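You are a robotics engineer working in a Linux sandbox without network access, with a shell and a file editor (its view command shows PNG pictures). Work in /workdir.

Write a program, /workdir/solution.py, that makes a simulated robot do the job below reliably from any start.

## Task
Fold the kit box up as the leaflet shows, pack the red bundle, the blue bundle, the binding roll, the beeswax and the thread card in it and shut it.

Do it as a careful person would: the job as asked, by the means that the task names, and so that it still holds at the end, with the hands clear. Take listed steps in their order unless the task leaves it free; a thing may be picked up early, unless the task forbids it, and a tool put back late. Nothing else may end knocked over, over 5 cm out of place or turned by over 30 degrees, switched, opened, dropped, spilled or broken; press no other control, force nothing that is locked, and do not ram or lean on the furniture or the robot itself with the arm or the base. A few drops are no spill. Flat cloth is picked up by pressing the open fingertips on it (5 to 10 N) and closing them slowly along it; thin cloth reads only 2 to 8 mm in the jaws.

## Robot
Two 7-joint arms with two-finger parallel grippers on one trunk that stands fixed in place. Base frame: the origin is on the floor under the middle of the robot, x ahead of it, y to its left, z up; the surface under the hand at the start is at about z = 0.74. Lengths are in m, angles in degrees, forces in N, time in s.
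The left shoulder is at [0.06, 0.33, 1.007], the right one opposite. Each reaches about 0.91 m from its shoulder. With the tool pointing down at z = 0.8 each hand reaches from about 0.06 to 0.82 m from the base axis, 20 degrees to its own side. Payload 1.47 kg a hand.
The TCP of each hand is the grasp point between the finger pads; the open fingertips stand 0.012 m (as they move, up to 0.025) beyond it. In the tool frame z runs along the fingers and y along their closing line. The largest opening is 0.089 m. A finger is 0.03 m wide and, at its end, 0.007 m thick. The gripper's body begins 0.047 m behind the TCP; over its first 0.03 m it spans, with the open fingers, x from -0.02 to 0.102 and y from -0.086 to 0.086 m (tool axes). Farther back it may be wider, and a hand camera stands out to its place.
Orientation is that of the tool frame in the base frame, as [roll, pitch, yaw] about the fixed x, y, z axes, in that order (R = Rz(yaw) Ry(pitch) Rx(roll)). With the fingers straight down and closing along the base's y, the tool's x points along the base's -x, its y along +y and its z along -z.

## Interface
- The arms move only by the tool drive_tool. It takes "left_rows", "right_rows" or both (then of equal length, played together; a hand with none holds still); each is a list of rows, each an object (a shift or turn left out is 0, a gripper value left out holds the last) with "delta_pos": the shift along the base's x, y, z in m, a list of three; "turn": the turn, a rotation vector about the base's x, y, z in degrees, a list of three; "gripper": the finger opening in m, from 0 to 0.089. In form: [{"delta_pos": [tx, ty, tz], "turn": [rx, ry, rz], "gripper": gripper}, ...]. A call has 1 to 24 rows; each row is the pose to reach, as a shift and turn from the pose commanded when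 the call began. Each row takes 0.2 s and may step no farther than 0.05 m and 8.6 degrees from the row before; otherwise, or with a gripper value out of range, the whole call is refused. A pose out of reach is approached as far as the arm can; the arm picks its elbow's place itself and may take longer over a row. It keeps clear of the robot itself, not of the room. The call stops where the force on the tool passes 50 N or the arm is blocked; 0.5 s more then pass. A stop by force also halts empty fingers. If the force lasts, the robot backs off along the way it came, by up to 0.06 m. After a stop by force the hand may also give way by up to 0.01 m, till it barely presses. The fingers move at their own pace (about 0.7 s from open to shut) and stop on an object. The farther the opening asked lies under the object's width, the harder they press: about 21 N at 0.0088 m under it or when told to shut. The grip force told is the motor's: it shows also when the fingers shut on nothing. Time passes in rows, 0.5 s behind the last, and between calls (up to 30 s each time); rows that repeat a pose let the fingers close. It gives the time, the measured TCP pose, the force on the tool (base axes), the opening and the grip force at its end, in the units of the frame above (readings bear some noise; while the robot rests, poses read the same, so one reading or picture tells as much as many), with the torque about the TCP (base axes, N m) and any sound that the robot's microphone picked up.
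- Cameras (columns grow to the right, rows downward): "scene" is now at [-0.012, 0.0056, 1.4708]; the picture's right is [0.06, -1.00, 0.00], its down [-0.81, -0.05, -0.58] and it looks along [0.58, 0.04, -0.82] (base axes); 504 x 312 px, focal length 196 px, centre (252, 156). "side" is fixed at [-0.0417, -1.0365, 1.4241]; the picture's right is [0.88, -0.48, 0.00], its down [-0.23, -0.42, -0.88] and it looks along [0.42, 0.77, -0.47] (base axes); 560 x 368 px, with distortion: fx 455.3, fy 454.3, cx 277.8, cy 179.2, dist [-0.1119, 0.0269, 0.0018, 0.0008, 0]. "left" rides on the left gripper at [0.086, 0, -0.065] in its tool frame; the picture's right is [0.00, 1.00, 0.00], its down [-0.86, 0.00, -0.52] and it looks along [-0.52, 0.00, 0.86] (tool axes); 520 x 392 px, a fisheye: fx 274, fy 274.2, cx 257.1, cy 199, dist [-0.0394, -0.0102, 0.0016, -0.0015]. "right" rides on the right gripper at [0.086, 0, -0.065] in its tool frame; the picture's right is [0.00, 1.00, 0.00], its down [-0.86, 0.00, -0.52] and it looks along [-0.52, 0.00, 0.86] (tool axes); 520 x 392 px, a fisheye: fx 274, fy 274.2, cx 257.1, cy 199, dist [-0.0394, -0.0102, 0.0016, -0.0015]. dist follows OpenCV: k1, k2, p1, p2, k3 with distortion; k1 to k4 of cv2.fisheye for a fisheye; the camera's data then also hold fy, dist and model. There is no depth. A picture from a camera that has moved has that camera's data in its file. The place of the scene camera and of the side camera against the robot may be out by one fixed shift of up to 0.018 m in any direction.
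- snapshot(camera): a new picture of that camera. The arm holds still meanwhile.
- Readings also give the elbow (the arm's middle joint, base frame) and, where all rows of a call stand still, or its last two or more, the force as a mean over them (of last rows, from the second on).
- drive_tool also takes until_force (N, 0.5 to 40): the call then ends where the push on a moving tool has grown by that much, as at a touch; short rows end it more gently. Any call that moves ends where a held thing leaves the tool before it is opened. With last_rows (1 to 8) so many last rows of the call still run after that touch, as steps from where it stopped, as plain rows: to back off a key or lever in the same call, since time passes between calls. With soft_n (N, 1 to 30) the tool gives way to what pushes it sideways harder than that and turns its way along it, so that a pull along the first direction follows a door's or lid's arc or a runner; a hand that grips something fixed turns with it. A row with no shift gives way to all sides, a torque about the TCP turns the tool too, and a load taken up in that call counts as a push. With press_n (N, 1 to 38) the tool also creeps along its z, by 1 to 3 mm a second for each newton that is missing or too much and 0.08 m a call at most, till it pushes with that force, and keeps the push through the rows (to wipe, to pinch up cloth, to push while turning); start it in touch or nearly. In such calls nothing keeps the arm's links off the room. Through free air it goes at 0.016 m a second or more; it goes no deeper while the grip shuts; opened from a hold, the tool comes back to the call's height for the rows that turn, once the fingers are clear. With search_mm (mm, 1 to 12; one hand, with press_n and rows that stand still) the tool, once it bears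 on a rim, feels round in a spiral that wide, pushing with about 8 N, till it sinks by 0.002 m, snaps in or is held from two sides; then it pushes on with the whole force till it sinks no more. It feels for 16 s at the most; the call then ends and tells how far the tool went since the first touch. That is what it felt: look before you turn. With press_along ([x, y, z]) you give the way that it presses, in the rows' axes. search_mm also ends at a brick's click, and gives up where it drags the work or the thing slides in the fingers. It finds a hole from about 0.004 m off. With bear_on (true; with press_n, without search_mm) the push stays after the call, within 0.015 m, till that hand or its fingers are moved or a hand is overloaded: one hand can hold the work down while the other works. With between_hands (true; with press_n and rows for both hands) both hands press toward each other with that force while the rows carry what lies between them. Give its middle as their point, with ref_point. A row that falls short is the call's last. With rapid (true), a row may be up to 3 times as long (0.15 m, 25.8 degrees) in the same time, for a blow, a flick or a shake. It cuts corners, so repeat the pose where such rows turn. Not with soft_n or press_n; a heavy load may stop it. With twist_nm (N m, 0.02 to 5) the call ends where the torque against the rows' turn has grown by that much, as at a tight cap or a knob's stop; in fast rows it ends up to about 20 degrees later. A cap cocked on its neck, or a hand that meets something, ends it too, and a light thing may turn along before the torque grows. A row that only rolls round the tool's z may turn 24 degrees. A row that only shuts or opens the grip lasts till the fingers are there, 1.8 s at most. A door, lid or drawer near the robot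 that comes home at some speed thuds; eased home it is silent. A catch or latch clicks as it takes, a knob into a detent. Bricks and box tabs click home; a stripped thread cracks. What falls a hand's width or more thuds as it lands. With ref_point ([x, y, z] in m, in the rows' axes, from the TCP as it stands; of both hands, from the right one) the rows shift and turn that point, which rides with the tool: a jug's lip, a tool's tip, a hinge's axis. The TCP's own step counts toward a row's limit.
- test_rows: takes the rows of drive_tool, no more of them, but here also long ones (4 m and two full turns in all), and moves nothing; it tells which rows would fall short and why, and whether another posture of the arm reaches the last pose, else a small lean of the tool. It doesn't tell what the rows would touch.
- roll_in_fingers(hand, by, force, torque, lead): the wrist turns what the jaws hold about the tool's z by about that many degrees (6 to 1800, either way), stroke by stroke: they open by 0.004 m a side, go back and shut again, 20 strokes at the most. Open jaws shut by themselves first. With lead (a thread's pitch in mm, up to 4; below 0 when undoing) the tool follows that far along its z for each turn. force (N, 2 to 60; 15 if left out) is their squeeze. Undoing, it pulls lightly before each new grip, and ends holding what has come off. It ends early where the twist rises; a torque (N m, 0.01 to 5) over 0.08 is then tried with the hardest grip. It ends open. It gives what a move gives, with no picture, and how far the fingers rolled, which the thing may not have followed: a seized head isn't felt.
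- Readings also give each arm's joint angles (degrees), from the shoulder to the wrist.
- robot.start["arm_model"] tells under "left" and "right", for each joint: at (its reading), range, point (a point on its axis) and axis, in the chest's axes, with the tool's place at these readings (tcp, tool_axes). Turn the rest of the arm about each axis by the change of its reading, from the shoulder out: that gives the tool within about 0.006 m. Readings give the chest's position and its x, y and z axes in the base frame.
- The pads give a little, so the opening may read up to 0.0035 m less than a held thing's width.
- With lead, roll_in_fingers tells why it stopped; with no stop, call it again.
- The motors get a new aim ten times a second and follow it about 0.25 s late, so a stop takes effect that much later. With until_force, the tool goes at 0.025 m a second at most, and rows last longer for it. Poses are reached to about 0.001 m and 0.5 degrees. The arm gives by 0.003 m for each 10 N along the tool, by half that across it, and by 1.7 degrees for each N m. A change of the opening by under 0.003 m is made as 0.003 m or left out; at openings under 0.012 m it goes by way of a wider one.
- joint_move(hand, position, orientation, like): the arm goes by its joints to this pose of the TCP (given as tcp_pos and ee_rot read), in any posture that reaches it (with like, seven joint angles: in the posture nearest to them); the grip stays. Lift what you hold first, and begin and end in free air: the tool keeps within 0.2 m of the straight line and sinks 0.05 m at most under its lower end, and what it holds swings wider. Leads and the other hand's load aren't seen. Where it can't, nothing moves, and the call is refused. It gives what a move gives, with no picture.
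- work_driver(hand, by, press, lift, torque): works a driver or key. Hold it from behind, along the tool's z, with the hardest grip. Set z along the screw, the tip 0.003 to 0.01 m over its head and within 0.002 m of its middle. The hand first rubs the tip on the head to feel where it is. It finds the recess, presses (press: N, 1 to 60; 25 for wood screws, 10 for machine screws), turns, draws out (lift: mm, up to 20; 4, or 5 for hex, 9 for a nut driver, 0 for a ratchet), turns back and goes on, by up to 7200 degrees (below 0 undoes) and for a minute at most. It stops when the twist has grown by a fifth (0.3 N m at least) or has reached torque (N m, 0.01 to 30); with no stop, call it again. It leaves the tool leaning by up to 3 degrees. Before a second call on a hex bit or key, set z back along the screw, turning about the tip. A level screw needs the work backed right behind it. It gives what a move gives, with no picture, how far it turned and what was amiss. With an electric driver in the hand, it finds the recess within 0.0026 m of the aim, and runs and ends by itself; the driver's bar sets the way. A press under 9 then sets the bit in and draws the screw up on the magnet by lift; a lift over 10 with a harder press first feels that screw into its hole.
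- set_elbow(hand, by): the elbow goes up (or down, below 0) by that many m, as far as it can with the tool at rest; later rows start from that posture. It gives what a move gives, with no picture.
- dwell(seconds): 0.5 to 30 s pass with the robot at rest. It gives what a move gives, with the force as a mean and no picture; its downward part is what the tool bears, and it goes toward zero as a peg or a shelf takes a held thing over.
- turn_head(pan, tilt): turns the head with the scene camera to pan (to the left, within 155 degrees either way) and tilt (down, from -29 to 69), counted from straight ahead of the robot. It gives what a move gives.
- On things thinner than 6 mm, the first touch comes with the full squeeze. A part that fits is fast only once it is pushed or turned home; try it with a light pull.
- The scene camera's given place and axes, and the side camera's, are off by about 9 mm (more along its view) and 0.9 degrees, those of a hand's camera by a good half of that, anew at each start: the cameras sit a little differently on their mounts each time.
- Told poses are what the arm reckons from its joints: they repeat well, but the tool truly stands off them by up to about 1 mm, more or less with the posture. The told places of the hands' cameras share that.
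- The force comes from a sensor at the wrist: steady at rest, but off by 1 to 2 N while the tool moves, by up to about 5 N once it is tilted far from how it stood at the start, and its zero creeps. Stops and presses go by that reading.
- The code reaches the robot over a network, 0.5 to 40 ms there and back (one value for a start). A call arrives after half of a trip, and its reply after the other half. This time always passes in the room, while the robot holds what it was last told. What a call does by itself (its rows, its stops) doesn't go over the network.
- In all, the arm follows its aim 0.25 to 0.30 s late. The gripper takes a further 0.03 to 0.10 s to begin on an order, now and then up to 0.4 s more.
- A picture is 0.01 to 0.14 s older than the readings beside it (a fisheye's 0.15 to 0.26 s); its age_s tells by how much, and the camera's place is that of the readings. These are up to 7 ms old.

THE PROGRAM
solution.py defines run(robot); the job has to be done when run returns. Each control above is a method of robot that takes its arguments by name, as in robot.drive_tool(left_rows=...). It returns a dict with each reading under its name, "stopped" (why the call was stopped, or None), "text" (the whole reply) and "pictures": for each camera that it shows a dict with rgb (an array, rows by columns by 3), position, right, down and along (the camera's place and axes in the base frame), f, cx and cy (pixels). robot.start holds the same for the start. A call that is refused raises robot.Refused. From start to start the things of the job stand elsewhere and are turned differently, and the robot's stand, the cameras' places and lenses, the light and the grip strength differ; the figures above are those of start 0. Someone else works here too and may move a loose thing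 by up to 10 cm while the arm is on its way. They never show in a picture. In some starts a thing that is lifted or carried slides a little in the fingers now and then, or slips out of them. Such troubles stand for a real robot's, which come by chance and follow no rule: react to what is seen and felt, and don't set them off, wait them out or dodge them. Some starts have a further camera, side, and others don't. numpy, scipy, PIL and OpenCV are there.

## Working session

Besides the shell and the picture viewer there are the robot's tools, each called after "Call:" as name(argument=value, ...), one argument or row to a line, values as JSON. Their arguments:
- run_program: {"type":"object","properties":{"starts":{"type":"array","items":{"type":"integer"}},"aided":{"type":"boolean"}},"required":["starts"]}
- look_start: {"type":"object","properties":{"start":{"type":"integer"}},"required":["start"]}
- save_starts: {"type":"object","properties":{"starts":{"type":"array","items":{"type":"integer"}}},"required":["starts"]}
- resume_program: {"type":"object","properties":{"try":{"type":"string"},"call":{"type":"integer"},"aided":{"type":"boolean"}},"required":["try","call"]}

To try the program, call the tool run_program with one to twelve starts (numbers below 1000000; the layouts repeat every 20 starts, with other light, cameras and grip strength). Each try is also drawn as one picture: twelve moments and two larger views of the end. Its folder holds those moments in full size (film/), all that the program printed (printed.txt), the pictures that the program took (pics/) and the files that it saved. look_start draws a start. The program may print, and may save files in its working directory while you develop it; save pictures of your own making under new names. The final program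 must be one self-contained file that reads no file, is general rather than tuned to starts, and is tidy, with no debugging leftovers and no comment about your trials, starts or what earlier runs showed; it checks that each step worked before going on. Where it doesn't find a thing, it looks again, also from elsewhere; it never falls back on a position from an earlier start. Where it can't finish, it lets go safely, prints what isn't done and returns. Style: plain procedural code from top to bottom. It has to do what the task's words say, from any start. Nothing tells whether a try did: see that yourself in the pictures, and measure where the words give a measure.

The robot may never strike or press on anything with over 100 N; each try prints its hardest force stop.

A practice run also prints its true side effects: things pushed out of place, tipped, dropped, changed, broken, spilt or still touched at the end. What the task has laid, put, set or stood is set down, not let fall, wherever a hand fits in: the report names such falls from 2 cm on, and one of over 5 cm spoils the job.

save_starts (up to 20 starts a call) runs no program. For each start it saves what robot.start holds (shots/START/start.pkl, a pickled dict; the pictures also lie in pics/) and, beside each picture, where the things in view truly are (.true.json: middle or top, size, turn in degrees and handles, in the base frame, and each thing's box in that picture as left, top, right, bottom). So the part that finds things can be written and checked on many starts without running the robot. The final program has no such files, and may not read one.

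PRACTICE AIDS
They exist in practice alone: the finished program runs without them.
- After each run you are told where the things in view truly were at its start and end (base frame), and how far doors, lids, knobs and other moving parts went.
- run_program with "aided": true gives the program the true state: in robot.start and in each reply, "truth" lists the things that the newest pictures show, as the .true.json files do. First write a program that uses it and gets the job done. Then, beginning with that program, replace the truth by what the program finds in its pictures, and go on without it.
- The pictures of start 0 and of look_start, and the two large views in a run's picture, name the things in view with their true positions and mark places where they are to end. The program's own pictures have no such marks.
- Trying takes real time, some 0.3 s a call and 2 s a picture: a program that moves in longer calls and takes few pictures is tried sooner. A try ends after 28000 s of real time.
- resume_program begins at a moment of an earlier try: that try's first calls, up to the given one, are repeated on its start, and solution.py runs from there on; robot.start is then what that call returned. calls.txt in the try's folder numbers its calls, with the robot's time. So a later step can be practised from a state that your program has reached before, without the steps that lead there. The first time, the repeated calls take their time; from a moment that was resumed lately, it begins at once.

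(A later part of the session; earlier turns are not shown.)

Call:
run_program(
  starts=[2010,2011,2012,2013,2014,2015,2016,2017,2018,2019],
)

```text
start 2010: the program ran to its end; ended at 1088 s after 664 calls; force stops 0; side effects: none; picture: runs/078_start2010/film.png
truly, at the start (base frame, m): kit box middle [0.456, 0.128, 0.741], turned -178.0 degrees; red bundle middle [0.43, 0.529, 0.749], turned 47.0 degrees; kit box inside top [0.456, 0.126, 0.743], turned -178.0 degrees; blue bundle middle [0.575, 0.409, 0.749], turned -71.0 degrees; binding roll middle [0.372, -0.24, 0.75], turned 61.0 degrees; beeswax middle [0.458, -0.32, 0.749], turned 51.0 degrees; thread card middle [0.651, -0.169, 0.748], turned -69.0 degrees; kit box right lid wing middle [0.359, -0.115, 0.741], turned to 0.0 degrees (shut 90.0, open 0.0); kit box right front ear middle [0.336, 0.246, 0.741], turned to -0.0 degrees (shut 90.0, open 0.0); kit box wall top middle [0.451, 0.276, 0.741], turned to -0.0 degrees (shut 90.0, open 0.0); kit box front wall middle [0.451, 0.249, 0.741], turned to -0.0 degrees (shut 90.0, open 0.0); kit box inner wall middle [0.45, 0.303, 0.741], turned to 0.0 degrees (shut 90.0, open 0.0); kit box lid middle [0.464, -0.108, 0.741], turned to 0.0 degrees (shut 90.0, open 0.0); kit box right back ear middle [0.345, 0.004, 0.741], turned to 0.0 degrees (shut 90.0, open 0.0); kit box lid flap middle [0.468, -0.219, 0.741], turned to 0.0 degrees (shut 90.0, open 0.0); kit box right side middle [0.34, 0.124, 0.741], turned to 0.0 degrees (shut 90.0, open 0.0)
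truly, at the end (base frame, m): kit box middle [0.493, 0.079, 0.741], turned -178.0 degrees; red bundle middle [0.54, 0.037, 0.752], turned -88.0 degrees; kit box inside top [0.493, 0.078, 0.743], turned -178.0 degrees; blue bundle middle [0.46, 0.07, 0.752], turned 2.0 degrees; binding roll middle [0.454, 0.013, 0.753], turned 132.0 degrees; beeswax middle [0.45, 0.127, 0.752], turned 153.0 degrees; thread card middle [0.534, 0.123, 0.751], turned 2.0 degrees; kit box lid middle [0.494, 0.072, 0.788], turned to 93.7 degrees (shut 90.0, open 0.0); kit box wall top middle [0.49, 0.173, 0.79], turned to 87.1 degrees (shut 90.0, open 0.0); kit box left lid wing middle [0.581, 0.079, 0.769], turned to 87.9 degrees (shut 90.0, open 0.0); kit box left side middle [0.585, 0.083, 0.766], turned to 89.4 degrees (shut 90.0, open 0.0); kit box left back ear middle [0.562, -0.012, 0.766], turned to 89.4 degrees (shut 90.0, open 0.0); kit box left front ear middle [0.552, 0.175, 0.766], turned to 89.6 degrees (shut 90.0, open 0.0); kit box lid flap middle [0.49, 0.164, 0.766], turned to 86.0 degrees (shut 90.0, open 0.0); kit box inner wall middle [0.49, 0.169, 0.766], turned to 92.0 degrees (shut 90.0, open 0.0); kit box back wall middle [0.497, -0.018, 0.766], turned to 87.4 degrees (shut 90.0, open 0.0)
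truly, parts that move: kit box right lid wing turns from 90 (shut) to 0 (open) degrees: 0 at the start, 0 to 151.8 on the way, 88.9 at the end; kit box right front ear turns from 90 (shut) to 0 (open) degrees: -0 at the start, -25.3 to 155.8 on the way, 89.6 at the end; kit box wall top turns from 90 (shut) to 0 (open) degrees: -0 at the start, -0.1 to 88.5 on the way, 87.1 at the end; kit box front wall turns from 90 (shut) to 0 (open) degrees: -0 at the start, -0 to 92 on the way, 89.4 at the end; kit box inner wall turns from 90 (shut) to 0 (open) degrees: 0 at the start, 0 to 124.5 on the way, 92 at the end; kit box lid turns from 90 (shut) to 0 (open) degrees: 0 at the start, -3 to 93.7 on the way, 93.7 at the end; kit box right back ear turns from 90 (shut) to 0 (open) degrees: 0 at the start, -25.3 to 154 on the way, 89.4 at the end; kit box lid flap turns from 90 (shut) to 0 (open) degrees: 0 at the start, 0 to 105.6 on the way, 86 at the end
The box is folded, packed and shut.

start 2011: the program ran to its end; ended at 1125 s after 715 calls; force stops 0; side effects: none; picture: runs/078_start2011/film.png
truly, at the start (base frame, m): kit box middle [0.431, 0.145, 0.741], turned -169.0 degrees; red bundle middle [0.456, 0.515, 0.749], turned 104.0 degrees; kit box inside top [0.431, 0.144, 0.743], turned -169.0 degrees; blue bundle middle [0.575, 0.35, 0.749], turned -24.0 degrees; binding roll middle [0.317, -0.363, 0.75], turned -162.0 degrees; beeswax middle [0.518, -0.34, 0.749], turned -38.0 degrees; thread card middle [0.301, -0.201, 0.748], turned -11.0 degrees; kit box lid middle [0.474, -0.087, 0.741], turned to 0.0 degrees (shut 90.0, open 0.0); kit box right lid wing middle [0.371, -0.11, 0.741], turned to 0.0 degrees (shut 90.0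, open 0.0); kit box lid flap middle [0.495, -0.196, 0.741], turned to 0.0 degrees (shut 90.0, open 0.0); kit box left lid wing middle [0.579, -0.07, 0.741], turned to 0.0 degrees (shut 90.0, open 0.0); kit box back wall middle [0.453, 0.027, 0.741], turned to -0.0 degrees (shut 90.0, open 0.0); kit box right back ear middle [0.339, 0.006, 0.741], turned to 0.0 degrees (shut 90.0, open 0.0); kit box left back ear middle [0.566, 0.049, 0.741], turned to 0.0 degrees (shut 90.0, open 0.0); kit box front wall middle [0.408, 0.264, 0.741], turned to -0.0 degrees (shut 90.0, open 0.0); kit box wall top middle [0.403, 0.291, 0.741], turned to -0.0 degrees (shut 90.0, open 0.0)
truly, at the end (base frame, m): kit box middle [0.479, 0.077, 0.741], turned -176.0 degrees; red bundle middle [0.525, 0.036, 0.752], turned 94.0 degrees; kit box inside top [0.48, 0.075, 0.743], turned -176.0 degrees; blue bundle middle [0.448, 0.068, 0.752], turned 4.0 degrees; binding roll middle [0.441, 0.012, 0.753], turned -68.0 degrees; beeswax middle [0.434, 0.125, 0.752], turned 34.0 degrees; thread card middle [0.517, 0.122, 0.751], turned 4.0 degrees; kit box lid middle [0.48, 0.07, 0.79], turned to 92.2 degrees (shut 90.0, open 0.0); kit box wall top middle [0.473, 0.17, 0.79], turned to 86.8 degrees (shut 90.0, open 0.0); kit box left lid wing middle [0.567, 0.079, 0.771], turned to 87.6 degrees (shut 90.0, open 0.0); kit box left side middle [0.571, 0.083, 0.766], turned to 89.1 degrees (shut 90.0, open 0.0); kit box lid flap middle [0.474, 0.162, 0.771], turned to 87.3 degrees (shut 90.0, open 0.0); kit box left front ear middle [0.536, 0.175, 0.766], turned to 89.6 degrees (shut 90.0, open 0.0); kit box left back ear middle [0.551, -0.012, 0.766], turned to 89.4 degrees (shut 90.0, open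 0.0); kit box inner wall middle [0.473, 0.167, 0.766], turned to 92.4 degrees (shut 90.0, open 0.0); kit box front wall middle [0.473, 0.174, 0.766], turned to 89.4 degrees (shut 90.0, open 0.0)
truly, parts that move: kit box lid turns from 90 (shut) to 0 (open) degrees: 0 at the start, -3.2 to 92.2 on the way, 92.2 at the end; kit box right lid wing turns from 90 (shut) to 0 (open) degrees: 0 at the start, 0 to 150.9 on the way, 88.9 at the end; kit box lid flap turns from 90 (shut) to 0 (open) degrees: 0 at the start, 0 to 116.8 on the way, 87.3 at the end; kit box left lid wing turns from 90 (shut) to 0 (open) degrees: 0 at the start, 0 to 146.3 on the way, 87.6 at the end; kit box back wall turns from 90 (shut) to 0 (open) degrees: -0 at the start, -0.4 to 90.5 on the way, 87.3 at the end; kit box right back ear turns from 90 (shut) to 0 (open) degrees: 0 at the start, -14.8 to 153.8 on the way, 89.4 at the end; kit box left back ear turns from 90 (shut) to 0 (open) degrees: 0 at the start, -9.9 to 151.9 on the way, 89.4 at the end; kit box front wall turns from 90 (shut) to 0 (open) degrees: -0 at the start, -0 to 90.6 on the way, 89.4 at the end
the far side: the fingers did not get hold of the blue bundle
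the far side: the finger slipped off the far side
The box is folded, packed and shut.

start 2012: the program ran to its end; ended at 1154 s after 746 calls; force stops 0; side effects: none; picture: runs/078_start2012/film.png
truly, at the start (base frame, m): kit box middle [0.525, 0.019, 0.741], turned 20.0 degrees; red bundle middle [0.428, 0.453, 0.749], turned -141.0 degrees; kit box inside top [0.524, 0.02, 0.743], turned 20.0 degrees; blue bundle middle [0.678, 0.504, 0.749], turned -109.0 degrees; binding roll middle [0.712, -0.183, 0.75], turned 115.0 degrees; beeswax middle [0.573, -0.255, 0.749], turned 169.0 degrees; thread card middle [0.37, -0.237, 0.748], turned 124.0 degrees; kit box lid middle [0.444, 0.241, 0.741], turned to 0.0 degrees (shut 90.0, open 0.0); kit box back wall middle [0.484, 0.132, 0.741], turned to -0.0 degrees (shut 90.0, open 0.0); kit box right lid wing middle [0.543, 0.28, 0.741], turned to 0.0 degrees (shut 90.0, open 0.0); kit box right back ear middle [0.592, 0.171, 0.741], turned to 0.0 degrees (shut 90.0, open 0.0); kit box left lid wing middle [0.344, 0.208, 0.741], turned to 0.0 degrees (shut 90.0, open 0.0); kit box lid flap middle [0.407, 0.345, 0.741], turned to 0.0 degrees (shut 90.0, open 0.0); kit box left front ear middle [0.458, -0.136, 0.741], turned to -0.0 degrees (shut 90.0, open 0.0); kit box left back ear middle [0.375, 0.092, 0.741], turned to 0.0 degrees (shut 90.0, open 0.0); kit box right side middle [0.634, 0.058, 0.741], turned to 0.0 degrees (shut 90.0, open 0.0)
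truly, at the end (base frame, m): kit box middle [0.506, -0.085, 0.741], turned -1.0 degrees; red bundle middle [0.55, -0.047, 0.752], turned 89.0 degrees; kit box inside top [0.506, -0.083, 0.743], turned -1.0 degrees; blue bundle middle [0.472, -0.077, 0.752], turned 178.0 degrees; binding roll middle [0.466, -0.02, 0.753], turned -173.0 degrees; beeswax middle [0.464, -0.13, 0.752], turned -91.0 degrees; thread card middle [0.547, -0.128, 0.751], turned 179.0 degrees; kit box lid middle [0.506, -0.078, 0.787], turned to 93.9 degrees (shut 90.0, open 0.0); kit box wall top middle [0.504, -0.178, 0.79], turned to 86.5 degrees (shut 90.0, open 0.0); kit box right lid wing middle [0.593, -0.082, 0.768], turned to 88.7 degrees (shut 90.0, open 0.0); kit box right side middle [0.597, -0.087, 0.766], turned to 89.4 degrees (shut 90.0, open 0.0); kit box right back ear middle [0.572, 0.007, 0.766], turned to 89.5 degrees (shut 90.0, open 0.0); kit box right front ear middle [0.566, -0.18, 0.766], turned to 89.6 degrees (shut 90.0, open 0.0); kit box lid flap middle [0.504, -0.17, 0.766], turned to 85.8 degrees (shut 90.0, open 0.0); kit box inner wall middle [0.504, -0.175, 0.766], turned to 92.6 degrees (shut 90.0, open 0.0); kit box back wall middle [0.508, 0.013, 0.766], turned to 87.5 degrees (shut 90.0, open 0.0)
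truly, parts that move: kit box lid turns from 90 (shut) to 0 (open) degrees: 0 at the start, 0 to 93.9 on the way, 93.9 at the end; kit box back wall turns from 90 (shut) to 0 (open) degrees: -0 at the start, -0.2 to 90.5 on the way, 87.5 at the end; kit box right lid wing turns from 90 (shut) to 0 (open) degrees: 0 at the start, 0 to 151.4 on the way, 88.7 at the end; kit box right back ear turns from 90 (shut) to 0 (open) degrees: 0 at the start, -13.8 to 152.5 on the way, 89.5 at the end; kit box left lid wing turns from 90 (shut) to 0 (open) degrees: 0 at the start, 0 to 155.2 on the way, 90.8 at the end; kit box lid flap turns from 90 (shut) to 0 (open) degrees: 0 at the start, 0 to 108.7 on the way, 85.8 at the end; kit box left front ear turns from 90 (shut) to 0 (open) degrees: -0 at the start, -22.2 to 154.4 on the way, 89.6 at the end; kit box left back ear turns from 90 (shut) to 0 (open) degrees: 0 at the start, -22.1 to 154 on the way, 89.5 at the end
packing the thread card: the thread card slipped out of the fingers
The box is folded, packed and shut.

start 2013: the program ran to its end; ended at 1164 s after 714 calls; force stops 0; side effects: none; picture: runs/078_start2013/film.png
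truly, at the start (base frame, m): kit box middle [0.609, 0.256, 0.741], turned -166.0 degrees; red bundle middle [0.676, 0.597, 0.749], turned -114.0 degrees; kit box inside top [0.609, 0.254, 0.743], turned -166.0 degrees; blue bundle middle [0.53, 0.572, 0.749], turned 109.0 degrees; binding roll middle [0.431, 0.064, 0.75], turned -60.0 degrees; beeswax middle [0.529, -0.28, 0.749], turned -159.0 degrees; thread card middle [0.691, -0.244, 0.748], turned 96.0 degrees; kit box right front ear middle [0.467, 0.346, 0.741], turned to -0.0 degrees (shut 90.0, open 0.0); kit box inner wall middle [0.566, 0.425, 0.741], turned to 0.0 degrees (shut 90.0, open 0.0); kit box wall top middle [0.572, 0.399, 0.741], turned to -0.0 degrees (shut 90.0, open 0.0); kit box front wall middle [0.579, 0.373, 0.741], turned to -0.0 degrees (shut 90.0, open 0.0); kit box right lid wing middle [0.566, -0.002, 0.741], turned to 0.0 degrees (shut 90.0, open 0.0); kit box right side middle [0.497, 0.227, 0.741], turned to 0.0 degrees (shut 90.0, open 0.0); kit box left front ear middle [0.69, 0.403, 0.741], turned to -0.0 degrees (shut 90.0, open 0.0); kit box right back ear middle [0.527, 0.111, 0.741], turned to 0.0 degrees (shut 90.0, open 0.0); kit box lid middle [0.667, 0.027, 0.741], turned to 0.0 degrees (shut 90.0, open 0.0)
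truly, at the end (base frame, m): kit box middle [0.542, 0.079, 0.741], turned -178.0 degrees; red bundle middle [0.588, 0.038, 0.752], turned 92.0 degrees; kit box inside top [0.542, 0.078, 0.743], turned -178.0 degrees; blue bundle middle [0.509, 0.072, 0.752], turned -177.0 degrees; binding roll middle [0.505, 0.019, 0.753], turned -111.0 degrees; beeswax middle [0.5, 0.13, 0.752], turned -88.0 degrees; thread card middle [0.584, 0.126, 0.751], turned -178.0 degrees; kit box lid middle [0.543, 0.072, 0.791], turned to 91.9 degrees (shut 90.0, open 0.0); kit box left lid wing middle [0.63, 0.079, 0.772], turned to 87.6 degrees (shut 90.0, open 0.0); kit box wall top middle [0.539, 0.173, 0.79], turned to 87.4 degrees (shut 90.0, open 0.0); kit box left side middle [0.634, 0.083, 0.766], turned to 89.1 degrees (shut 90.0, open 0.0); kit box lid flap middle [0.539, 0.165, 0.772], turned to 87.5 degrees (shut 90.0, open 0.0); kit box left back ear middle [0.611, -0.012, 0.766], turned to 89.4 degrees (shut 90.0, open 0.0); kit box left front ear middle [0.602, 0.175, 0.766], turned to 89.6 degrees (shut 90.0, open 0.0); kit box inner wall middle [0.539, 0.169, 0.766], turned to 91.8 degrees (shut 90.0, open 0.0); kit box back wall middle [0.546, -0.018, 0.766], turned to 87.3 degrees (shut 90.0, open 0.0)
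truly, parts that move: kit box right front ear turns from 90 (shut) to 0 (open) degrees: -0 at the start, -17.9 to 154.7 on the way, 89.6 at the end; kit box inner wall turns from 90 (shut) to 0 (open) degrees: 0 at the start, 0 to 125.1 on the way, 91.8 at the end; kit box wall top turns from 90 (shut) to 0 (open) degrees: -0 at the start, -0.1 to 89 on the way, 87.4 at the end; kit box front wall turns from 90 (shut) to 0 (open) degrees: -0 at the start, -0 to 90.8 on the way, 89.4 at the end; kit box right lid wing turns from 90 (shut) to 0 (open) degrees: 0 at the start, 0 to 149.7 on the way, 88.4 at the end; kit box right side turns from 90 (shut) to 0 (open) degrees: 0 at the start, 0 to 142.5 on the way, 89.1 at the end; kit box left front ear turns from 90 (shut) to 0 (open) degrees: -0 at the start, -18.8 to 153.3 on the way, 89.6 at the end; kit box right back ear turns from 90 (shut) to 0 (open) degrees: 0 at the start, -17.9 to 154.1 on the way, 89.4 at the end
the far side: the fingers did not get hold of the beeswax
The box is folded, packed and shut.

start 2014: the program ran to its end; ended at 1136 s after 701 calls; force stops 0; side effects: none; picture: runs/078_start2014/film.png
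truly, at the start (base frame, m): kit box middle [0.542, -0.059, 0.741], turned 167.0 degrees; red bundle middle [0.523, 0.254, 0.749], turned -155.0 degrees; kit box inside top [0.542, -0.061, 0.743], turned 167.0 degrees; blue bundle middle [0.716, 0.241, 0.749], turned 159.0 degrees; binding roll middle [0.537, -0.489, 0.75], turned 179.0 degrees; beeswax middle [0.689, -0.311, 0.749], turned 17.0 degrees; thread card middle [0.771, -0.338, 0.748], turned -76.0 degrees; kit box right front ear middle [0.456, 0.086, 0.741], turned to -0.0 degrees (shut 90.0, open 0.0); kit box right side middle [0.429, -0.033, 0.741], turned to 0.0 degrees (shut 90.0, open 0.0); kit box front wall middle [0.569, 0.059, 0.741], turned to -0.0 degrees (shut 90.0, open 0.0); kit box wall top middle [0.575, 0.086, 0.741], turned to -0.0 degrees (shut 90.0, open 0.0); kit box inner wall middle [0.581, 0.112, 0.741], turned to 0.0 degrees (shut 90.0, open 0.0); kit box left front ear middle [0.682, 0.035, 0.741], turned to -0.0 degrees (shut 90.0, open 0.0); kit box right back ear middle [0.403, -0.151, 0.741], turned to 0.0 degrees (shut 90.0, open 0.0); kit box left side middle [0.655, -0.084, 0.741], turned to 0.0 degrees (shut 90.0, open 0.0); kit box back wall middle [0.515, -0.177, 0.741], turned to -0.0 degrees (shut 90.0, open 0.0)
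truly, at the end (base frame, m): kit box middle [0.492, 0.087, 0.741], turned -178.0 degrees; red bundle middle [0.537, 0.047, 0.752], turned 92.0 degrees; kit box inside top [0.492, 0.085, 0.743], turned -178.0 degrees; blue bundle middle [0.459, 0.079, 0.752], turned -178.0 degrees; binding roll middle [0.452, 0.026, 0.753], turned -74.0 degrees; beeswax middle [0.449, 0.139, 0.752], turned 152.0 degrees; thread card middle [0.532, 0.132, 0.751], turned 2.0 degrees; kit box lid middle [0.492, 0.079, 0.79], turned to 92.5 degrees (shut 90.0, open 0.0); kit box left lid wing middle [0.579, 0.085, 0.771], turned to 88.1 degrees (shut 90.0, open 0.0); kit box wall top middle [0.489, 0.18, 0.79], turned to 87.2 degrees (shut 90.0, open 0.0); kit box left side middle [0.583, 0.089, 0.766], turned to 89.2 degrees (shut 90.0, open 0.0); kit box lid flap middle [0.489, 0.172, 0.77], turned to 87.1 degrees (shut 90.0, open 0.0); kit box left back ear middle [0.559, -0.005, 0.766], turned to 89.4 degrees (shut 90.0, open 0.0); kit box left front ear middle [0.551, 0.182, 0.766], turned to 89.6 degrees (shut 90.0, open 0.0); kit box inner wall middle [0.489, 0.176, 0.766], turned to 91.9 degrees (shut 90.0, open 0.0); kit box back wall middle [0.495, -0.011, 0.766], turned to 87.3 degrees (shut 90.0, open 0.0)
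truly, parts that move: kit box right front ear turns from 90 (shut) to 0 (open) degrees: -0 at the start, -14.5 to 154.8 on the way, 89.6 at the end; kit box right side turns from 90 (shut) to 0 (open) degrees: 0 at the start, 0 to 141.4 on the way, 89.2 at the end; kit box front wall turns from 90 (shut) to 0 (open) degrees: -0 at the start, -0 to 90.6 on the way, 89.4 at the end; kit box wall top turns from 90 (shut) to 0 (open) degrees: -0 at the start, -0 to 88.8 on the way, 87.2 at the end; kit box inner wall turns from 90 (shut) to 0 (open) degrees: 0 at the start, 0 to 124.4 on the way, 91.9 at the end; kit box left front ear turns from 90 (shut) to 0 (open) degrees: -0 at the start, -11.7 to 151.5 on the way, 89.6 at the end; kit box right back ear turns from 90 (shut) to 0 (open) degrees: 0 at the start, -14.5 to 154.7 on the way, 89.4 at the end; kit box left side turns from 90 (shut) to 0 (open) degrees: 0 at the start, 0 to 140.1 on the way, 89.2 at the end
The box is folded, packed and shut.

start 2015: the program ran to its end; ended at 1087 s after 710 calls; force stops 0; side effects: none; picture: runs/078_start2015/film.png
truly, at the start (base frame, m): kit box middle [0.486, 0.068, 0.741], turned -148.0 degrees; red bundle middle [0.452, 0.376, 0.749], turned -144.0 degrees; kit box inside top [0.487, 0.067, 0.743], turned -148.0 degrees; blue bundle middle [0.73, 0.441, 0.749], turned 164.0 degrees; binding roll middle [0.387, -0.212, 0.75], turned 142.0 degrees; beeswax middle [0.736, -0.386, 0.749], turned 102.0 degrees; thread card middle [0.595, -0.391, 0.748], turned -89.0 degrees; kit box front wall middle [0.423, 0.171, 0.741], turned to -0.0 degrees (shut 90.0, open 0.0); kit box wall top middle [0.408, 0.194, 0.741], turned to -0.0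 degrees (shut 90.0, open 0.0); kit box inner wall middle [0.394, 0.217, 0.741], turned to 0.0 degrees (shut 90.0, open 0.0); kit box right lid wing middle [0.522, -0.191, 0.741], turned to 0.0 degrees (shut 90.0, open 0.0); kit box right back ear middle [0.451, -0.095, 0.741], turned to 0.0 degrees (shut 90.0, open 0.0); kit box left front ear middle [0.52, 0.233, 0.741], turned to -0.0 degrees (shut 90.0, open 0.0); kit box right front ear middle [0.324, 0.112, 0.741], turned to -0.0 degrees (shut 90.0, open 0.0); kit box left side middle [0.585, 0.129, 0.741], turned to 0.0 degrees (shut 90.0, open 0.0); kit box right side middle [0.388, 0.008, 0.741], turned to 0.0 degrees (shut 90.0, open 0.0)
truly, at the end (base frame, m): kit box middle [0.512, 0.075, 0.741], turned -179.0 degrees; red bundle middle [0.557, 0.031, 0.752], turned 91.0 degrees; kit box inside top [0.512, 0.073, 0.743], turned -179.0 degrees; blue bundle middle [0.481, 0.068, 0.752], turned -179.0 degrees; binding roll middle [0.473, 0.009, 0.753], turned -148.0 degrees; beeswax middle [0.469, 0.123, 0.752], turned 151.0 degrees; thread card middle [0.554, 0.117, 0.751], turned 1.0 degrees; kit box lid middle [0.512, 0.068, 0.79], turned to 92.3 degrees (shut 90.0, open 0.0); kit box wall top middle [0.51, 0.168, 0.79], turned to 87.3 degrees (shut 90.0, open 0.0); kit box left lid wing middle [0.6, 0.073, 0.771], turned to 87.7 degrees (shut 90.0, open 0.0); kit box left side middle [0.604, 0.076, 0.766], turned to 89.2 degrees (shut 90.0, open 0.0); kit box lid flap middle [0.51, 0.16, 0.771], turned to 87.2 degrees (shut 90.0, open 0.0); kit box left front ear middle [0.573, 0.169, 0.766], turned to 89.6 degrees (shut 90.0, open 0.0); kit box left back ear middle [0.579, -0.018, 0.766], turned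 to 89.4 degrees (shut 90.0, open 0.0); kit box inner wall middle [0.51, 0.164, 0.766], turned to 91.8 degrees (shut 90.0, open 0.0); kit box front wall middle [0.51, 0.172, 0.766], turned to 89.4 degrees (shut 90.0, open 0.0)
truly, parts that move: kit box front wall turns from 90 (shut) to 0 (open) degrees: -0 at the start, -0 to 91.6 on the way, 89.4 at the end; kit box wall top turns from 90 (shut) to 0 (open) degrees: -0 at the start, -0.1 to 88.7 on the way, 87.3 at the end; kit box inner wall turns from 90 (shut) to 0 (open) degrees: 0 at the start, 0 to 124.3 on the way, 91.8 at the end; kit box right lid wing turns from 90 (shut) to 0 (open) degrees: 0 at the start, 0 to 151.1 on the way, 88.9 at the end; kit box right back ear turns from 90 (shut) to 0 (open) degrees: 0 at the start, -21.7 to 153.9 on the way, 89.4 at the end; kit box left front ear turns from 90 (shut) to 0 (open) degrees: -0 at the start, -9.9 to 152.7 on the way, 89.6 at the end; kit box right front ear turns from 90 (shut) to 0 (open) degrees: -0 at the start, -21.7 to 155.6 on the way, 89.6 at the end; kit box left side turns from 90 (shut) to 0 (open) degrees: 0 at the start, 0 to 139.3 on the way, 89.2 at the end
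the near side: the finger slipped off the near side
The box is folded, packed and shut.

start 2016: the program ran to its end; ended at 1011 s after 633 calls; force stops 0; side effects: none; picture: runs/078_start2016/film.png
truly, at the start (base frame, m): kit box middle [0.35, 0.05, 0.741], turned -174.0 degrees; red bundle middle [0.464, 0.353, 0.749], turned 133.0 degrees; kit box inside top [0.35, 0.048, 0.743], turned -174.0 degrees; blue bundle middle [0.674, 0.315, 0.749], turned -120.0 degrees; binding roll middle [0.287, -0.365, 0.75], turned -51.0 degrees; beeswax middle [0.527, -0.44, 0.749], turned -117.0 degrees; thread card middle [0.403, -0.452, 0.748], turned 108.0 degrees; kit box left lid wing middle [0.479, -0.178, 0.741], turned to 0.0 degrees (shut 90.0, open 0.0); kit box leaflet middle [0.679, -0.078, 0.873], turned -91.0 degrees; kit box lid flap middle [0.384, -0.296, 0.741], turned to 0.0 degrees (shut 90.0, open 0.0); kit box lid middle [0.373, -0.185, 0.741], turned to 0.0 degrees (shut 90.0, open 0.0); kit box left front ear middle [0.453, 0.183, 0.741], turned to -0.0 degrees (shut 90.0, open 0.0); kit box left side middle [0.465, 0.061, 0.741], turned to 0.0 degrees (shut 90.0, open 0.0); kit box left back ear middle [0.477, -0.059, 0.741], turned to 0.0 degrees (shut 90.0, open 0.0); kit box front wall middle [0.338, 0.17, 0.741], turned to -0.0 degrees (shut 90.0, open 0.0); kit box wall top middle [0.336, 0.197, 0.741], turned to -0.0 degrees (shut 90.0, open 0.0)
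truly, at the end (base frame, m): kit box middle [0.406, 0.081, 0.741], turned -178.0 degrees; red bundle middle [0.452, 0.04, 0.752], turned 92.0 degrees; kit box inside top [0.406, 0.08, 0.743], turned -178.0 degrees; blue bundle middle [0.378, 0.073, 0.752], turned -177.0 degrees; binding roll middle [0.369, 0.016, 0.753], turned 47.0 degrees; beeswax middle [0.364, 0.129, 0.752], turned -29.0 degrees; thread card middle [0.447, 0.126, 0.751], turned -178.0 degrees; kit box lid middle [0.406, 0.074, 0.79], turned to 92.4 degrees (shut 90.0, open 0.0); kit box wall top middle [0.402, 0.175, 0.79], turned to 87.0 degrees (shut 90.0, open 0.0); kit box left lid wing middle [0.494, 0.081, 0.771], turned to 87.7 degrees (shut 90.0, open 0.0); kit box left side middle [0.497, 0.085, 0.766], turned to 89.2 degrees (shut 90.0, open 0.0); kit box lid flap middle [0.402, 0.167, 0.771], turned to 87.2 degrees (shut 90.0, open 0.0); kit box left front ear middle [0.464, 0.177, 0.766], turned to 89.6 degrees (shut 90.0, open 0.0); kit box left back ear middle [0.475, -0.009, 0.766], turned to 89.4 degrees (shut 90.0, open 0.0); kit box inner wall middle [0.402, 0.171, 0.766], turned to 92.1 degrees (shut 90.0, open 0.0); kit box front wall middle [0.401, 0.178, 0.766], turned to 89.4 degrees (shut 90.0, open 0.0)
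truly, parts that move: kit box left lid wing turns from 90 (shut) to 0 (open) degrees: 0 at the start, 0 to 147.8 on the way, 87.7 at the end; kit box lid flap turns from 90 (shut) to 0 (open) degrees: 0 at the start, 0 to 126.1 on the way, 87.2 at the end; kit box lid turns from 90 (shut) to 0 (open) degrees: 0 at the start, -2.7 to 92.4 on the way, 92.4 at the end; kit box left front ear turns from 90 (shut) to 0 (open) degrees: -0 at the start, -13.6 to 153.9 on the way, 89.6 at the end; kit box left side turns from 90 (shut) to 0 (open) degrees: 0 at the start, 0 to 141 on the way, 89.2 at the end; kit box left back ear turns from 90 (shut) to 0 (open) degrees: 0 at the start, -13.6 to 153.5 on the way, 89.4 at the end; kit box front wall turns from 90 (shut) to 0 (open) degrees: -0 at the start, -0 to 92.5 on the way, 89.4 at the end; kit box wall top turns from 90 (shut) to 0 (open) degrees: -0 at the start, -0.1 to 88.5 on the way, 87 at the end
The box is folded, packed and shut.

start 2017: the program ran to its end; ended at 609 s after 546 calls; force stops 0; side effects: none; picture: runs/078_start2017/film.png
truly, at the start (base frame, m): kit box middle [0.556, 0.305, 0.741], turned -176.0 degrees; red bundle middle [0.417, 0.625, 0.749], turned -149.0 degrees; kit box inside top [0.556, 0.303, 0.743], turned -176.0 degrees; blue bundle middle [0.737, 0.597, 0.749], turned -148.0 degrees; binding roll middle [0.575, -0.175, 0.75], turned 109.0 degrees; beeswax middle [0.479, -0.193, 0.749], turned 122.0 degrees; thread card middle [0.404, -0.067, 0.748], turned 36.0 degrees; kit box right front ear middle [0.432, 0.419, 0.741], turned to -0.0 degrees (shut 90.0, open 0.0); kit box inner wall middle [0.544, 0.48, 0.741], turned to 0.0 degrees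 (shut 90.0, open 0.0); kit box wall top middle [0.546, 0.453, 0.741], turned to -0.0 degrees (shut 90.0, open 0.0); kit box front wall middle [0.547, 0.425, 0.741], turned to -0.0 degrees (shut 90.0, open 0.0); kit box right lid wing middle [0.467, 0.059, 0.741], turned to 0.0 degrees (shut 90.0, open 0.0); kit box right side middle [0.44, 0.297, 0.741], turned to 0.0 degrees (shut 90.0, open 0.0); kit box left front ear middle [0.663, 0.435, 0.741], turned to -0.0 degrees (shut 90.0, open 0.0); kit box lid flap middle [0.58, -0.042, 0.741], turned to 0.0 degrees (shut 90.0, open 0.0); kit box lid middle [0.572, 0.069, 0.741], turned to 0.0 degrees (shut 90.0, open 0.0)
truly, at the end (base frame, m): kit box middle [0.559, 0.305, 0.742], turned -176.0 degrees; red bundle middle [0.417, 0.625, 0.749], turned -149.0 degrees; kit box inside top [0.559, 0.304, 0.743], turned -176.0 degrees; blue bundle middle [0.737, 0.597, 0.749], turned -148.0 degrees; binding roll middle [0.575, -0.175, 0.75], turned 109.0 degrees; beeswax middle [0.479, -0.193, 0.749], turned 122.0 degrees; thread card middle [0.404, -0.067, 0.748], turned 36.0 degrees; kit box right lid wing middle [0.469, 0.06, 0.742], turned to 0.0 degrees (shut 90.0, open 0.0); kit box front wall middle [0.551, 0.426, 0.742], turned to 0.0 degrees (shut 90.0, open 0.0); kit box right front ear middle [0.436, 0.42, 0.742], turned to 0.0 degrees (shut 90.0, open 0.0); kit box wall top middle [0.55, 0.453, 0.742], turned to -0.0 degrees (shut 90.0, open 0.0); kit box lid middle [0.574, 0.069, 0.741], turned to 0.0 degrees (shut 90.0, open 0.0); kit box inner wall middle [0.548, 0.48, 0.742], turned to -0.0 degrees (shut 90.0, open 0.0); kit box right side middle [0.444, 0.298, 0.742], turned to 0.0 degrees (shut 90.0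, open 0.0); kit box lid flap middle [0.581, -0.041, 0.741], turned to 0.0 degrees (shut 90.0, open 0.0); kit box right back ear middle [0.451, 0.178, 0.742], turned to 0.0 degrees (shut 90.0, open 0.0)
truly, parts that move: kit box right front ear turns from 90 (shut) to 0 (open) degrees: -0 at the start, -0 to -0 on the way, 0 at the end; kit box inner wall turns from 90 (shut) to 0 (open) degrees: 0 at the start, 0 to 0 on the way, -0 at the end; kit box wall top turns from 90 (shut) to 0 (open) degrees: -0 at the start, -0 to -0 on the way, -0 at the end; kit box front wall turns from 90 (shut) to 0 (open) degrees: -0 at the start, -0 to -0 on the way, 0 at the end; kit box right lid wing turns from 90 (shut) to 0 (open) degrees: 0 at the start, 0 to 0 on the way, 0 at the end; kit box right side turns from 90 (shut) to 0 (open) degrees: 0 at the start, 0 to 0 on the way, 0 at the end; kit box left front ear turns from 90 (shut) to 0 (open) degrees: -0 at the start, -0 to -0 on the way, 0 at the end; kit box lid flap turns from 90 (shut) to 0 (open) degrees: 0 at the start, 0 to 0 on the way, 0 at the end
finding the blank: not to be found: beeswax
finding the blank: not to be found: beeswax
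finding the blank: not to be found: beeswax
finding the blank: not to be found: beeswax
finding the blank: not to be found: beeswax
finding the blank: not to be found: beeswax
finding the blank: not to be found: beeswax
finding the blank: not to be found: beeswax
Not done: finding the blank; the far side; the near side; the back ears; the front ears; the front wall; the far wing; the near wing; the flap; the back wall; packing the red bundle; packing the blue bundle; packing the binding roll; packing the beeswax; packing the thread card; checking the contents; shutting the lid

start 2018: the program ran to its end; ended at 1016 s after 640 calls; force stops 0; side effects: none; picture: runs/078_start2018/film.png
truly, at the start (base frame, m): kit box middle [0.439, 0.126, 0.741], turned -170.0 degrees; red bundle middle [0.36, 0.615, 0.749], turned -134.0 degrees; kit box inside top [0.439, 0.124, 0.743], turned -170.0 degrees; blue bundle middle [0.477, 0.48, 0.749], turned -56.0 degrees; binding roll middle [0.417, -0.323, 0.75], turned 3.0 degrees; beeswax middle [0.685, -0.126, 0.749], turned -13.0 degrees; thread card middle [0.682, -0.223, 0.748], turned -155.0 degrees; kit box lid middle [0.481, -0.107, 0.741], turned to 0.0 degrees (shut 90.0, open 0.0); kit box right lid wing middle [0.378, -0.129, 0.741], turned to 0.0 degrees (shut 90.0, open 0.0); kit box lid flap middle [0.501, -0.216, 0.741], turned to 0.0 degrees (shut 90.0, open 0.0); kit box back wall middle [0.461, 0.007, 0.741], turned to -0.0 degrees (shut 90.0, open 0.0); kit box inner wall middle [0.408, 0.298, 0.741], turned to 0.0 degrees (shut 90.0, open 0.0); kit box wall top middle [0.412, 0.271, 0.741], turned to -0.0 degrees (shut 90.0, open 0.0); kit box left lid wing middle [0.586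, -0.091, 0.741], turned to 0.0 degrees (shut 90.0, open 0.0); kit box right back ear middle [0.347, -0.013, 0.741], turned to 0.0 degrees (shut 90.0, open 0.0); kit box front wall middle [0.417, 0.244, 0.741], turned to -0.0 degrees (shut 90.0, open 0.0)
truly, at the end (base frame, m): kit box middle [0.475, 0.08, 0.741], turned -177.0 degrees; red bundle middle [0.523, 0.042, 0.752], turned 92.0 degrees; kit box inside top [0.475, 0.078, 0.743], turned -177.0 degrees; blue bundle middle [0.445, 0.072, 0.752], turned 3.0 degrees; binding roll middle [0.439, 0.019, 0.753], turned 91.0 degrees; beeswax middle [0.434, 0.131, 0.752], turned -27.0 degrees; thread card middle [0.516, 0.125, 0.751], turned 2.0 degrees; kit box lid middle [0.476, 0.072, 0.79], turned to 92.2 degrees (shut 90.0, open 0.0); kit box left lid wing middle [0.563, 0.08, 0.771], turned to 87.7 degrees (shut 90.0, open 0.0); kit box wall top middle [0.471, 0.173, 0.79], turned to 87.7 degrees (shut 90.0, open 0.0); kit box left side middle [0.567, 0.084, 0.766], turned to 89.2 degrees (shut 90.0, open 0.0); kit box lid flap middle [0.471, 0.165, 0.771], turned to 87.3 degrees (shut 90.0, open 0.0); kit box left back ear middle [0.544, -0.011, 0.766], turned to 89.4 degrees (shut 90.0, open 0.0); kit box left front ear middle [0.533, 0.176, 0.766], turned to 89.6 degrees (shut 90.0, open 0.0); kit box inner wall middle [0.471, 0.169, 0.766], turned to 91.4 degrees (shut 90.0, open 0.0); kit box back wall middle [0.48, -0.018, 0.766], turned to 87.3 degrees (shut 90.0, open 0.0)
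truly, parts that move: kit box lid turns from 90 (shut) to 0 (open) degrees: 0 at the start, -3.1 to 92.2 on the way, 92.2 at the end; kit box right lid wing turns from 90 (shut) to 0 (open) degrees: 0 at the start, 0 to 149.1 on the way, 88.2 at the end; kit box lid flap turns from 90 (shut) to 0 (open) degrees: 0 at the start, 0 to 120.5 on the way, 87.3 at the end; kit box back wall turns from 90 (shut) to 0 (open) degrees: -0 at the start, -0.7 to 90.5 on the way, 87.3 at the end; kit box inner wall turns from 90 (shut) to 0 (open) degrees: 0 at the start, 0 to 123.5 on the way, 91.4 at the end; kit box wall top turns from 90 (shut) to 0 (open) degrees: -0 at the start, -0.1 to 89.2 on the way, 87.7 at the end; kit box left lid wing turns from 90 (shut) to 0 (open) degrees: 0 at the start, 0 to 148 on the way, 87.7 at the end; kit box right back ear turns from 90 (shut) to 0 (open) degrees: 0 at the start, -17.5 to 152.3 on the way, 89.4 at the end
The box is folded, packed and shut.

start 2019: the program ran to its end; ended at 1000 s after 622 calls; force stops 0; side effects: none; picture: runs/078_start2019/film.png
truly, at the start (base frame, m): kit box middle [0.585, 0.078, 0.741], turned 170.0 degrees; red bundle middle [0.511, 0.478, 0.749], turned -170.0 degrees; kit box inside top [0.584, 0.076, 0.743], turned 170.0 degrees; blue bundle middle [0.49, 0.378, 0.749], turned -106.0 degrees; binding roll middle [0.438, -0.379, 0.75], turned 27.0 degrees; beeswax middle [0.752, -0.296, 0.749], turned 17.0 degrees; thread card middle [0.741, -0.16, 0.748], turned -177.0 degrees; kit box right front ear middle [0.492, 0.218, 0.741], turned to -0.0 degrees (shut 90.0, open 0.0); kit box right side middle [0.471, 0.098, 0.741], turned to 0.0 degrees (shut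 90.0, open 0.0); kit box wall top middle [0.61, 0.224, 0.741], turned to -0.0 degrees (shut 90.0, open 0.0); kit box front wall middle [0.605, 0.197, 0.741], turned to -0.0 degrees (shut 90.0, open 0.0); kit box inner wall middle [0.615, 0.25, 0.741], turned to 0.0 degrees (shut 90.0, open 0.0); kit box right lid wing middle [0.439, -0.14, 0.741], turned to 0.0 degrees (shut 90.0, open 0.0); kit box lid middle [0.544, -0.155, 0.741], turned to 0.0 degrees (shut 90.0, open 0.0); kit box lid flap middle [0.525, -0.264, 0.741], turned to 0.0 degrees (shut 90.0, open 0.0); kit box right back ear middle [0.45, -0.021, 0.741], turned to 0.0 degrees (shut 90.0, open 0.0)
truly, at the end (base frame, m): kit box middle [0.548, 0.078, 0.741], turned -180.0 degrees; red bundle middle [0.594, 0.036, 0.752], turned 91.0 degrees; kit box inside top [0.548, 0.076, 0.743], turned -180.0 degrees; blue bundle middle [0.516, 0.072, 0.752], turned 0.0 degrees; binding roll middle [0.508, 0.018, 0.753], turned 116.0 degrees; beeswax middle [0.509, 0.131, 0.752], turned 90.0 degrees; thread card middle [0.591, 0.122, 0.751], turned 179.0 degrees; kit box lid middle [0.548, 0.07, 0.794], turned to 89.9 degrees (shut 90.0, open 0.0); kit box left lid wing middle [0.636, 0.075, 0.776], turned to 87.6 degrees (shut 90.0, open 0.0); kit box wall top middle [0.548, 0.171, 0.79], turned to 86.4 degrees (shut 90.0, open 0.0); kit box left side middle [0.64, 0.078, 0.766], turned to 89.1 degrees (shut 90.0, open 0.0); kit box lid flap middle [0.548, 0.163, 0.779], turned to 89.0 degrees (shut 90.0, open 0.0); kit box left back ear middle [0.613, -0.016, 0.766], turned to 89.4 degrees (shut 90.0, open 0.0); kit box left front ear middle [0.61, 0.171, 0.766], turned to 89.6 degrees (shut 90.0, open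 0.0); kit box inner wall middle [0.548, 0.167, 0.766], turned to 92.7 degrees (shut 90.0, open 0.0); kit box back wall middle [0.548, -0.02, 0.766], turned to 87.1 degrees (shut 90.0, open 0.0)
truly, parts that move: kit box right front ear turns from 90 (shut) to 0 (open) degrees: -0 at the start, -12.4 to 154.4 on the way, 89.6 at the end; kit box right side turns from 90 (shut) to 0 (open) degrees: 0 at the start, 0 to 140.4 on the way, 89.1 at the end; kit box wall top turns from 90 (shut) to 0 (open) degrees: -0 at the start, -0.1 to 88 on the way, 86.4 at the end; kit box front wall turns from 90 (shut) to 0 (open) degrees: -0 at the start, -0 to 90.7 on the way, 89.4 at the end; kit box inner wall turns from 90 (shut) to 0 (open) degrees: 0 at the start, 0 to 124.3 on the way, 92.7 at the end; kit box right lid wing turns from 90 (shut) to 0 (open) degrees: 0 at the start, 0 to 146.6 on the way, 87.6 at the end; kit box lid turns from 90 (shut) to 0 (open) degrees: 0 at the start, -3.1 to 89.9 on the way, 89.9 at the end; kit box lid flap turns from 90 (shut) to 0 (open) degrees: 0 at the start, 0 to 121.3 on the way, 89 at the end
The box is folded, packed and shut.
```

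```bash
cd /workdir && ls runs/078_start2017/pics | head -30 && cat dev/lib.py && cat dev/sheet.py && python3 dev/sheet.py 078_start2017 0 40 3 0.8
```

```text
000_left.json
000_left.png
000_right.json
000_right.png
000_scene.json
000_scene.png
000_side.json
000_side.png
005_left.json
005_left.png
006_right.json
006_right.png
011_left.json
011_left.png
012_right.json
012_right.png
016_left.json
016_left.png
017_right.json
017_right.png
021_left.json
021_left.png
022_right.json
022_right.png
025_left.json
025_left.png
027_right.json
027_right.png
043_left.json
043_left.png
import glob, pickle, time, sys
exec(''.join(open(f).read() for f in sorted(glob.glob('/workdir/dev/src/[1-8]*.py'))), globals())
def reset():
    rig.holding = None
    rig.balance = {h: (np.zeros(2), 110.) for h in HANDS}; rig.mount = {h: np.zeros(6) for h in HANDS}; table.top = 0.74
    box.middle, box.turn, box.mirror, box.folds = vec(0.5, 0), 0., 1, dict.fromkeys(PANELS, 0.); box.hidden = set(); box.guesses = []
PAL = np.array([(0,0,0),(90,90,90),(60,90,140),(190,150,100),(255,255,255),(255,0,0),(0,200,255),(200,255,0),(255,130,0),(160,0,255)], np.uint8)
def tile(ims, c=4, s=0.75):
    ims = list(ims)
    while len(ims) % c: ims.append(ims[0] * 0)
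    m = np.vstack([np.hstack(ims[i:i + c]) for i in range(0, len(ims), c)])
    cv2.imwrite('/workdir/pics/v.png', cv2.resize(m, None, fx=s, fy=s, interpolation=cv2.INTER_AREA)[..., ::-1])
def overlay(v):
    im = np.ascontiguousarray(v.shot['rgb']).copy(); n, f, p, nr = outline_points(v); o = nearest_edges(v, p, nr, 3)
    for q, k in zip(p, o): cv2.circle(im, tuple(np.round(q * 16).astype(int).tolist()), 20, (0, 255, 0) if abs(k) < 1.5 else (255, 0, 0), -1, cv2.LINE_AA, 4)
    return im
def load(run):
    D = pickle.load(open(f'/workdir/runs/{run}/data.pkl', 'rb')); reset()
    return D
def view_at(D, k, true=False):
    d = D['data'][k]; dev_restore(copy.deepcopy(d['state'])); return as_view(d['hand'], d['view'])
def true_folds(D, *ks):
    out = {}
    for d in D['data'][:max(ks) + 1]:
        for t in d['truth'] or []:
            if 'now' in t and t['name'].startswith('kit'): out[dev_name(t['name'])] = t['now']
    return out
# sheet.py RUN t0 t1 [cols scale]: the program's pictures between two times -> pics/v.png
import sys, glob, cv2, numpy as np
run, t0, t1 = sys.argv[1], float(sys.argv[2]), float(sys.argv[3]); c = int(sys.argv[4]) if len(sys.argv) > 4 else 4; s = float(sys.argv[5]) if len(sys.argv) > 5 else 0.75
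snaps = [l.split() for l in open(f'/workdir/runs/{run}/calls.txt') if 'snapshot' in l]
pics = sorted((p for p in glob.glob(f'/workdir/runs/{run}/pics/*.png') if not p.split('/')[-1].startswith('000')), key=lambda p: int(p.split('/')[-1].split('_')[0]))[-len(snaps):]
ims = []
for sn, p in zip(snaps[-len(pics):], pics):
    if t0 <= float(sn[1]) <= t1:
        im = cv2.resize(cv2.imread(p), (520, 392)); cv2.putText(im, f"{sn[1]} {p.split('/')[-1]}", (5, 385), 0, 0.7, (0, 255, 255), 2); ims.append(im)
while len(ims) % c: ims.append(ims[0] * 0)
cv2.imwrite('/workdir/pics/v.png', cv2.resize(np.vstack([np.hstack(ims[i:i + c]) for i in range(0, len(ims), c)]), None, fx=s, fy=s, interpolation=cv2.INTER_AREA)); print(len(snaps), len(pics), len(ims))
176 176 12
```

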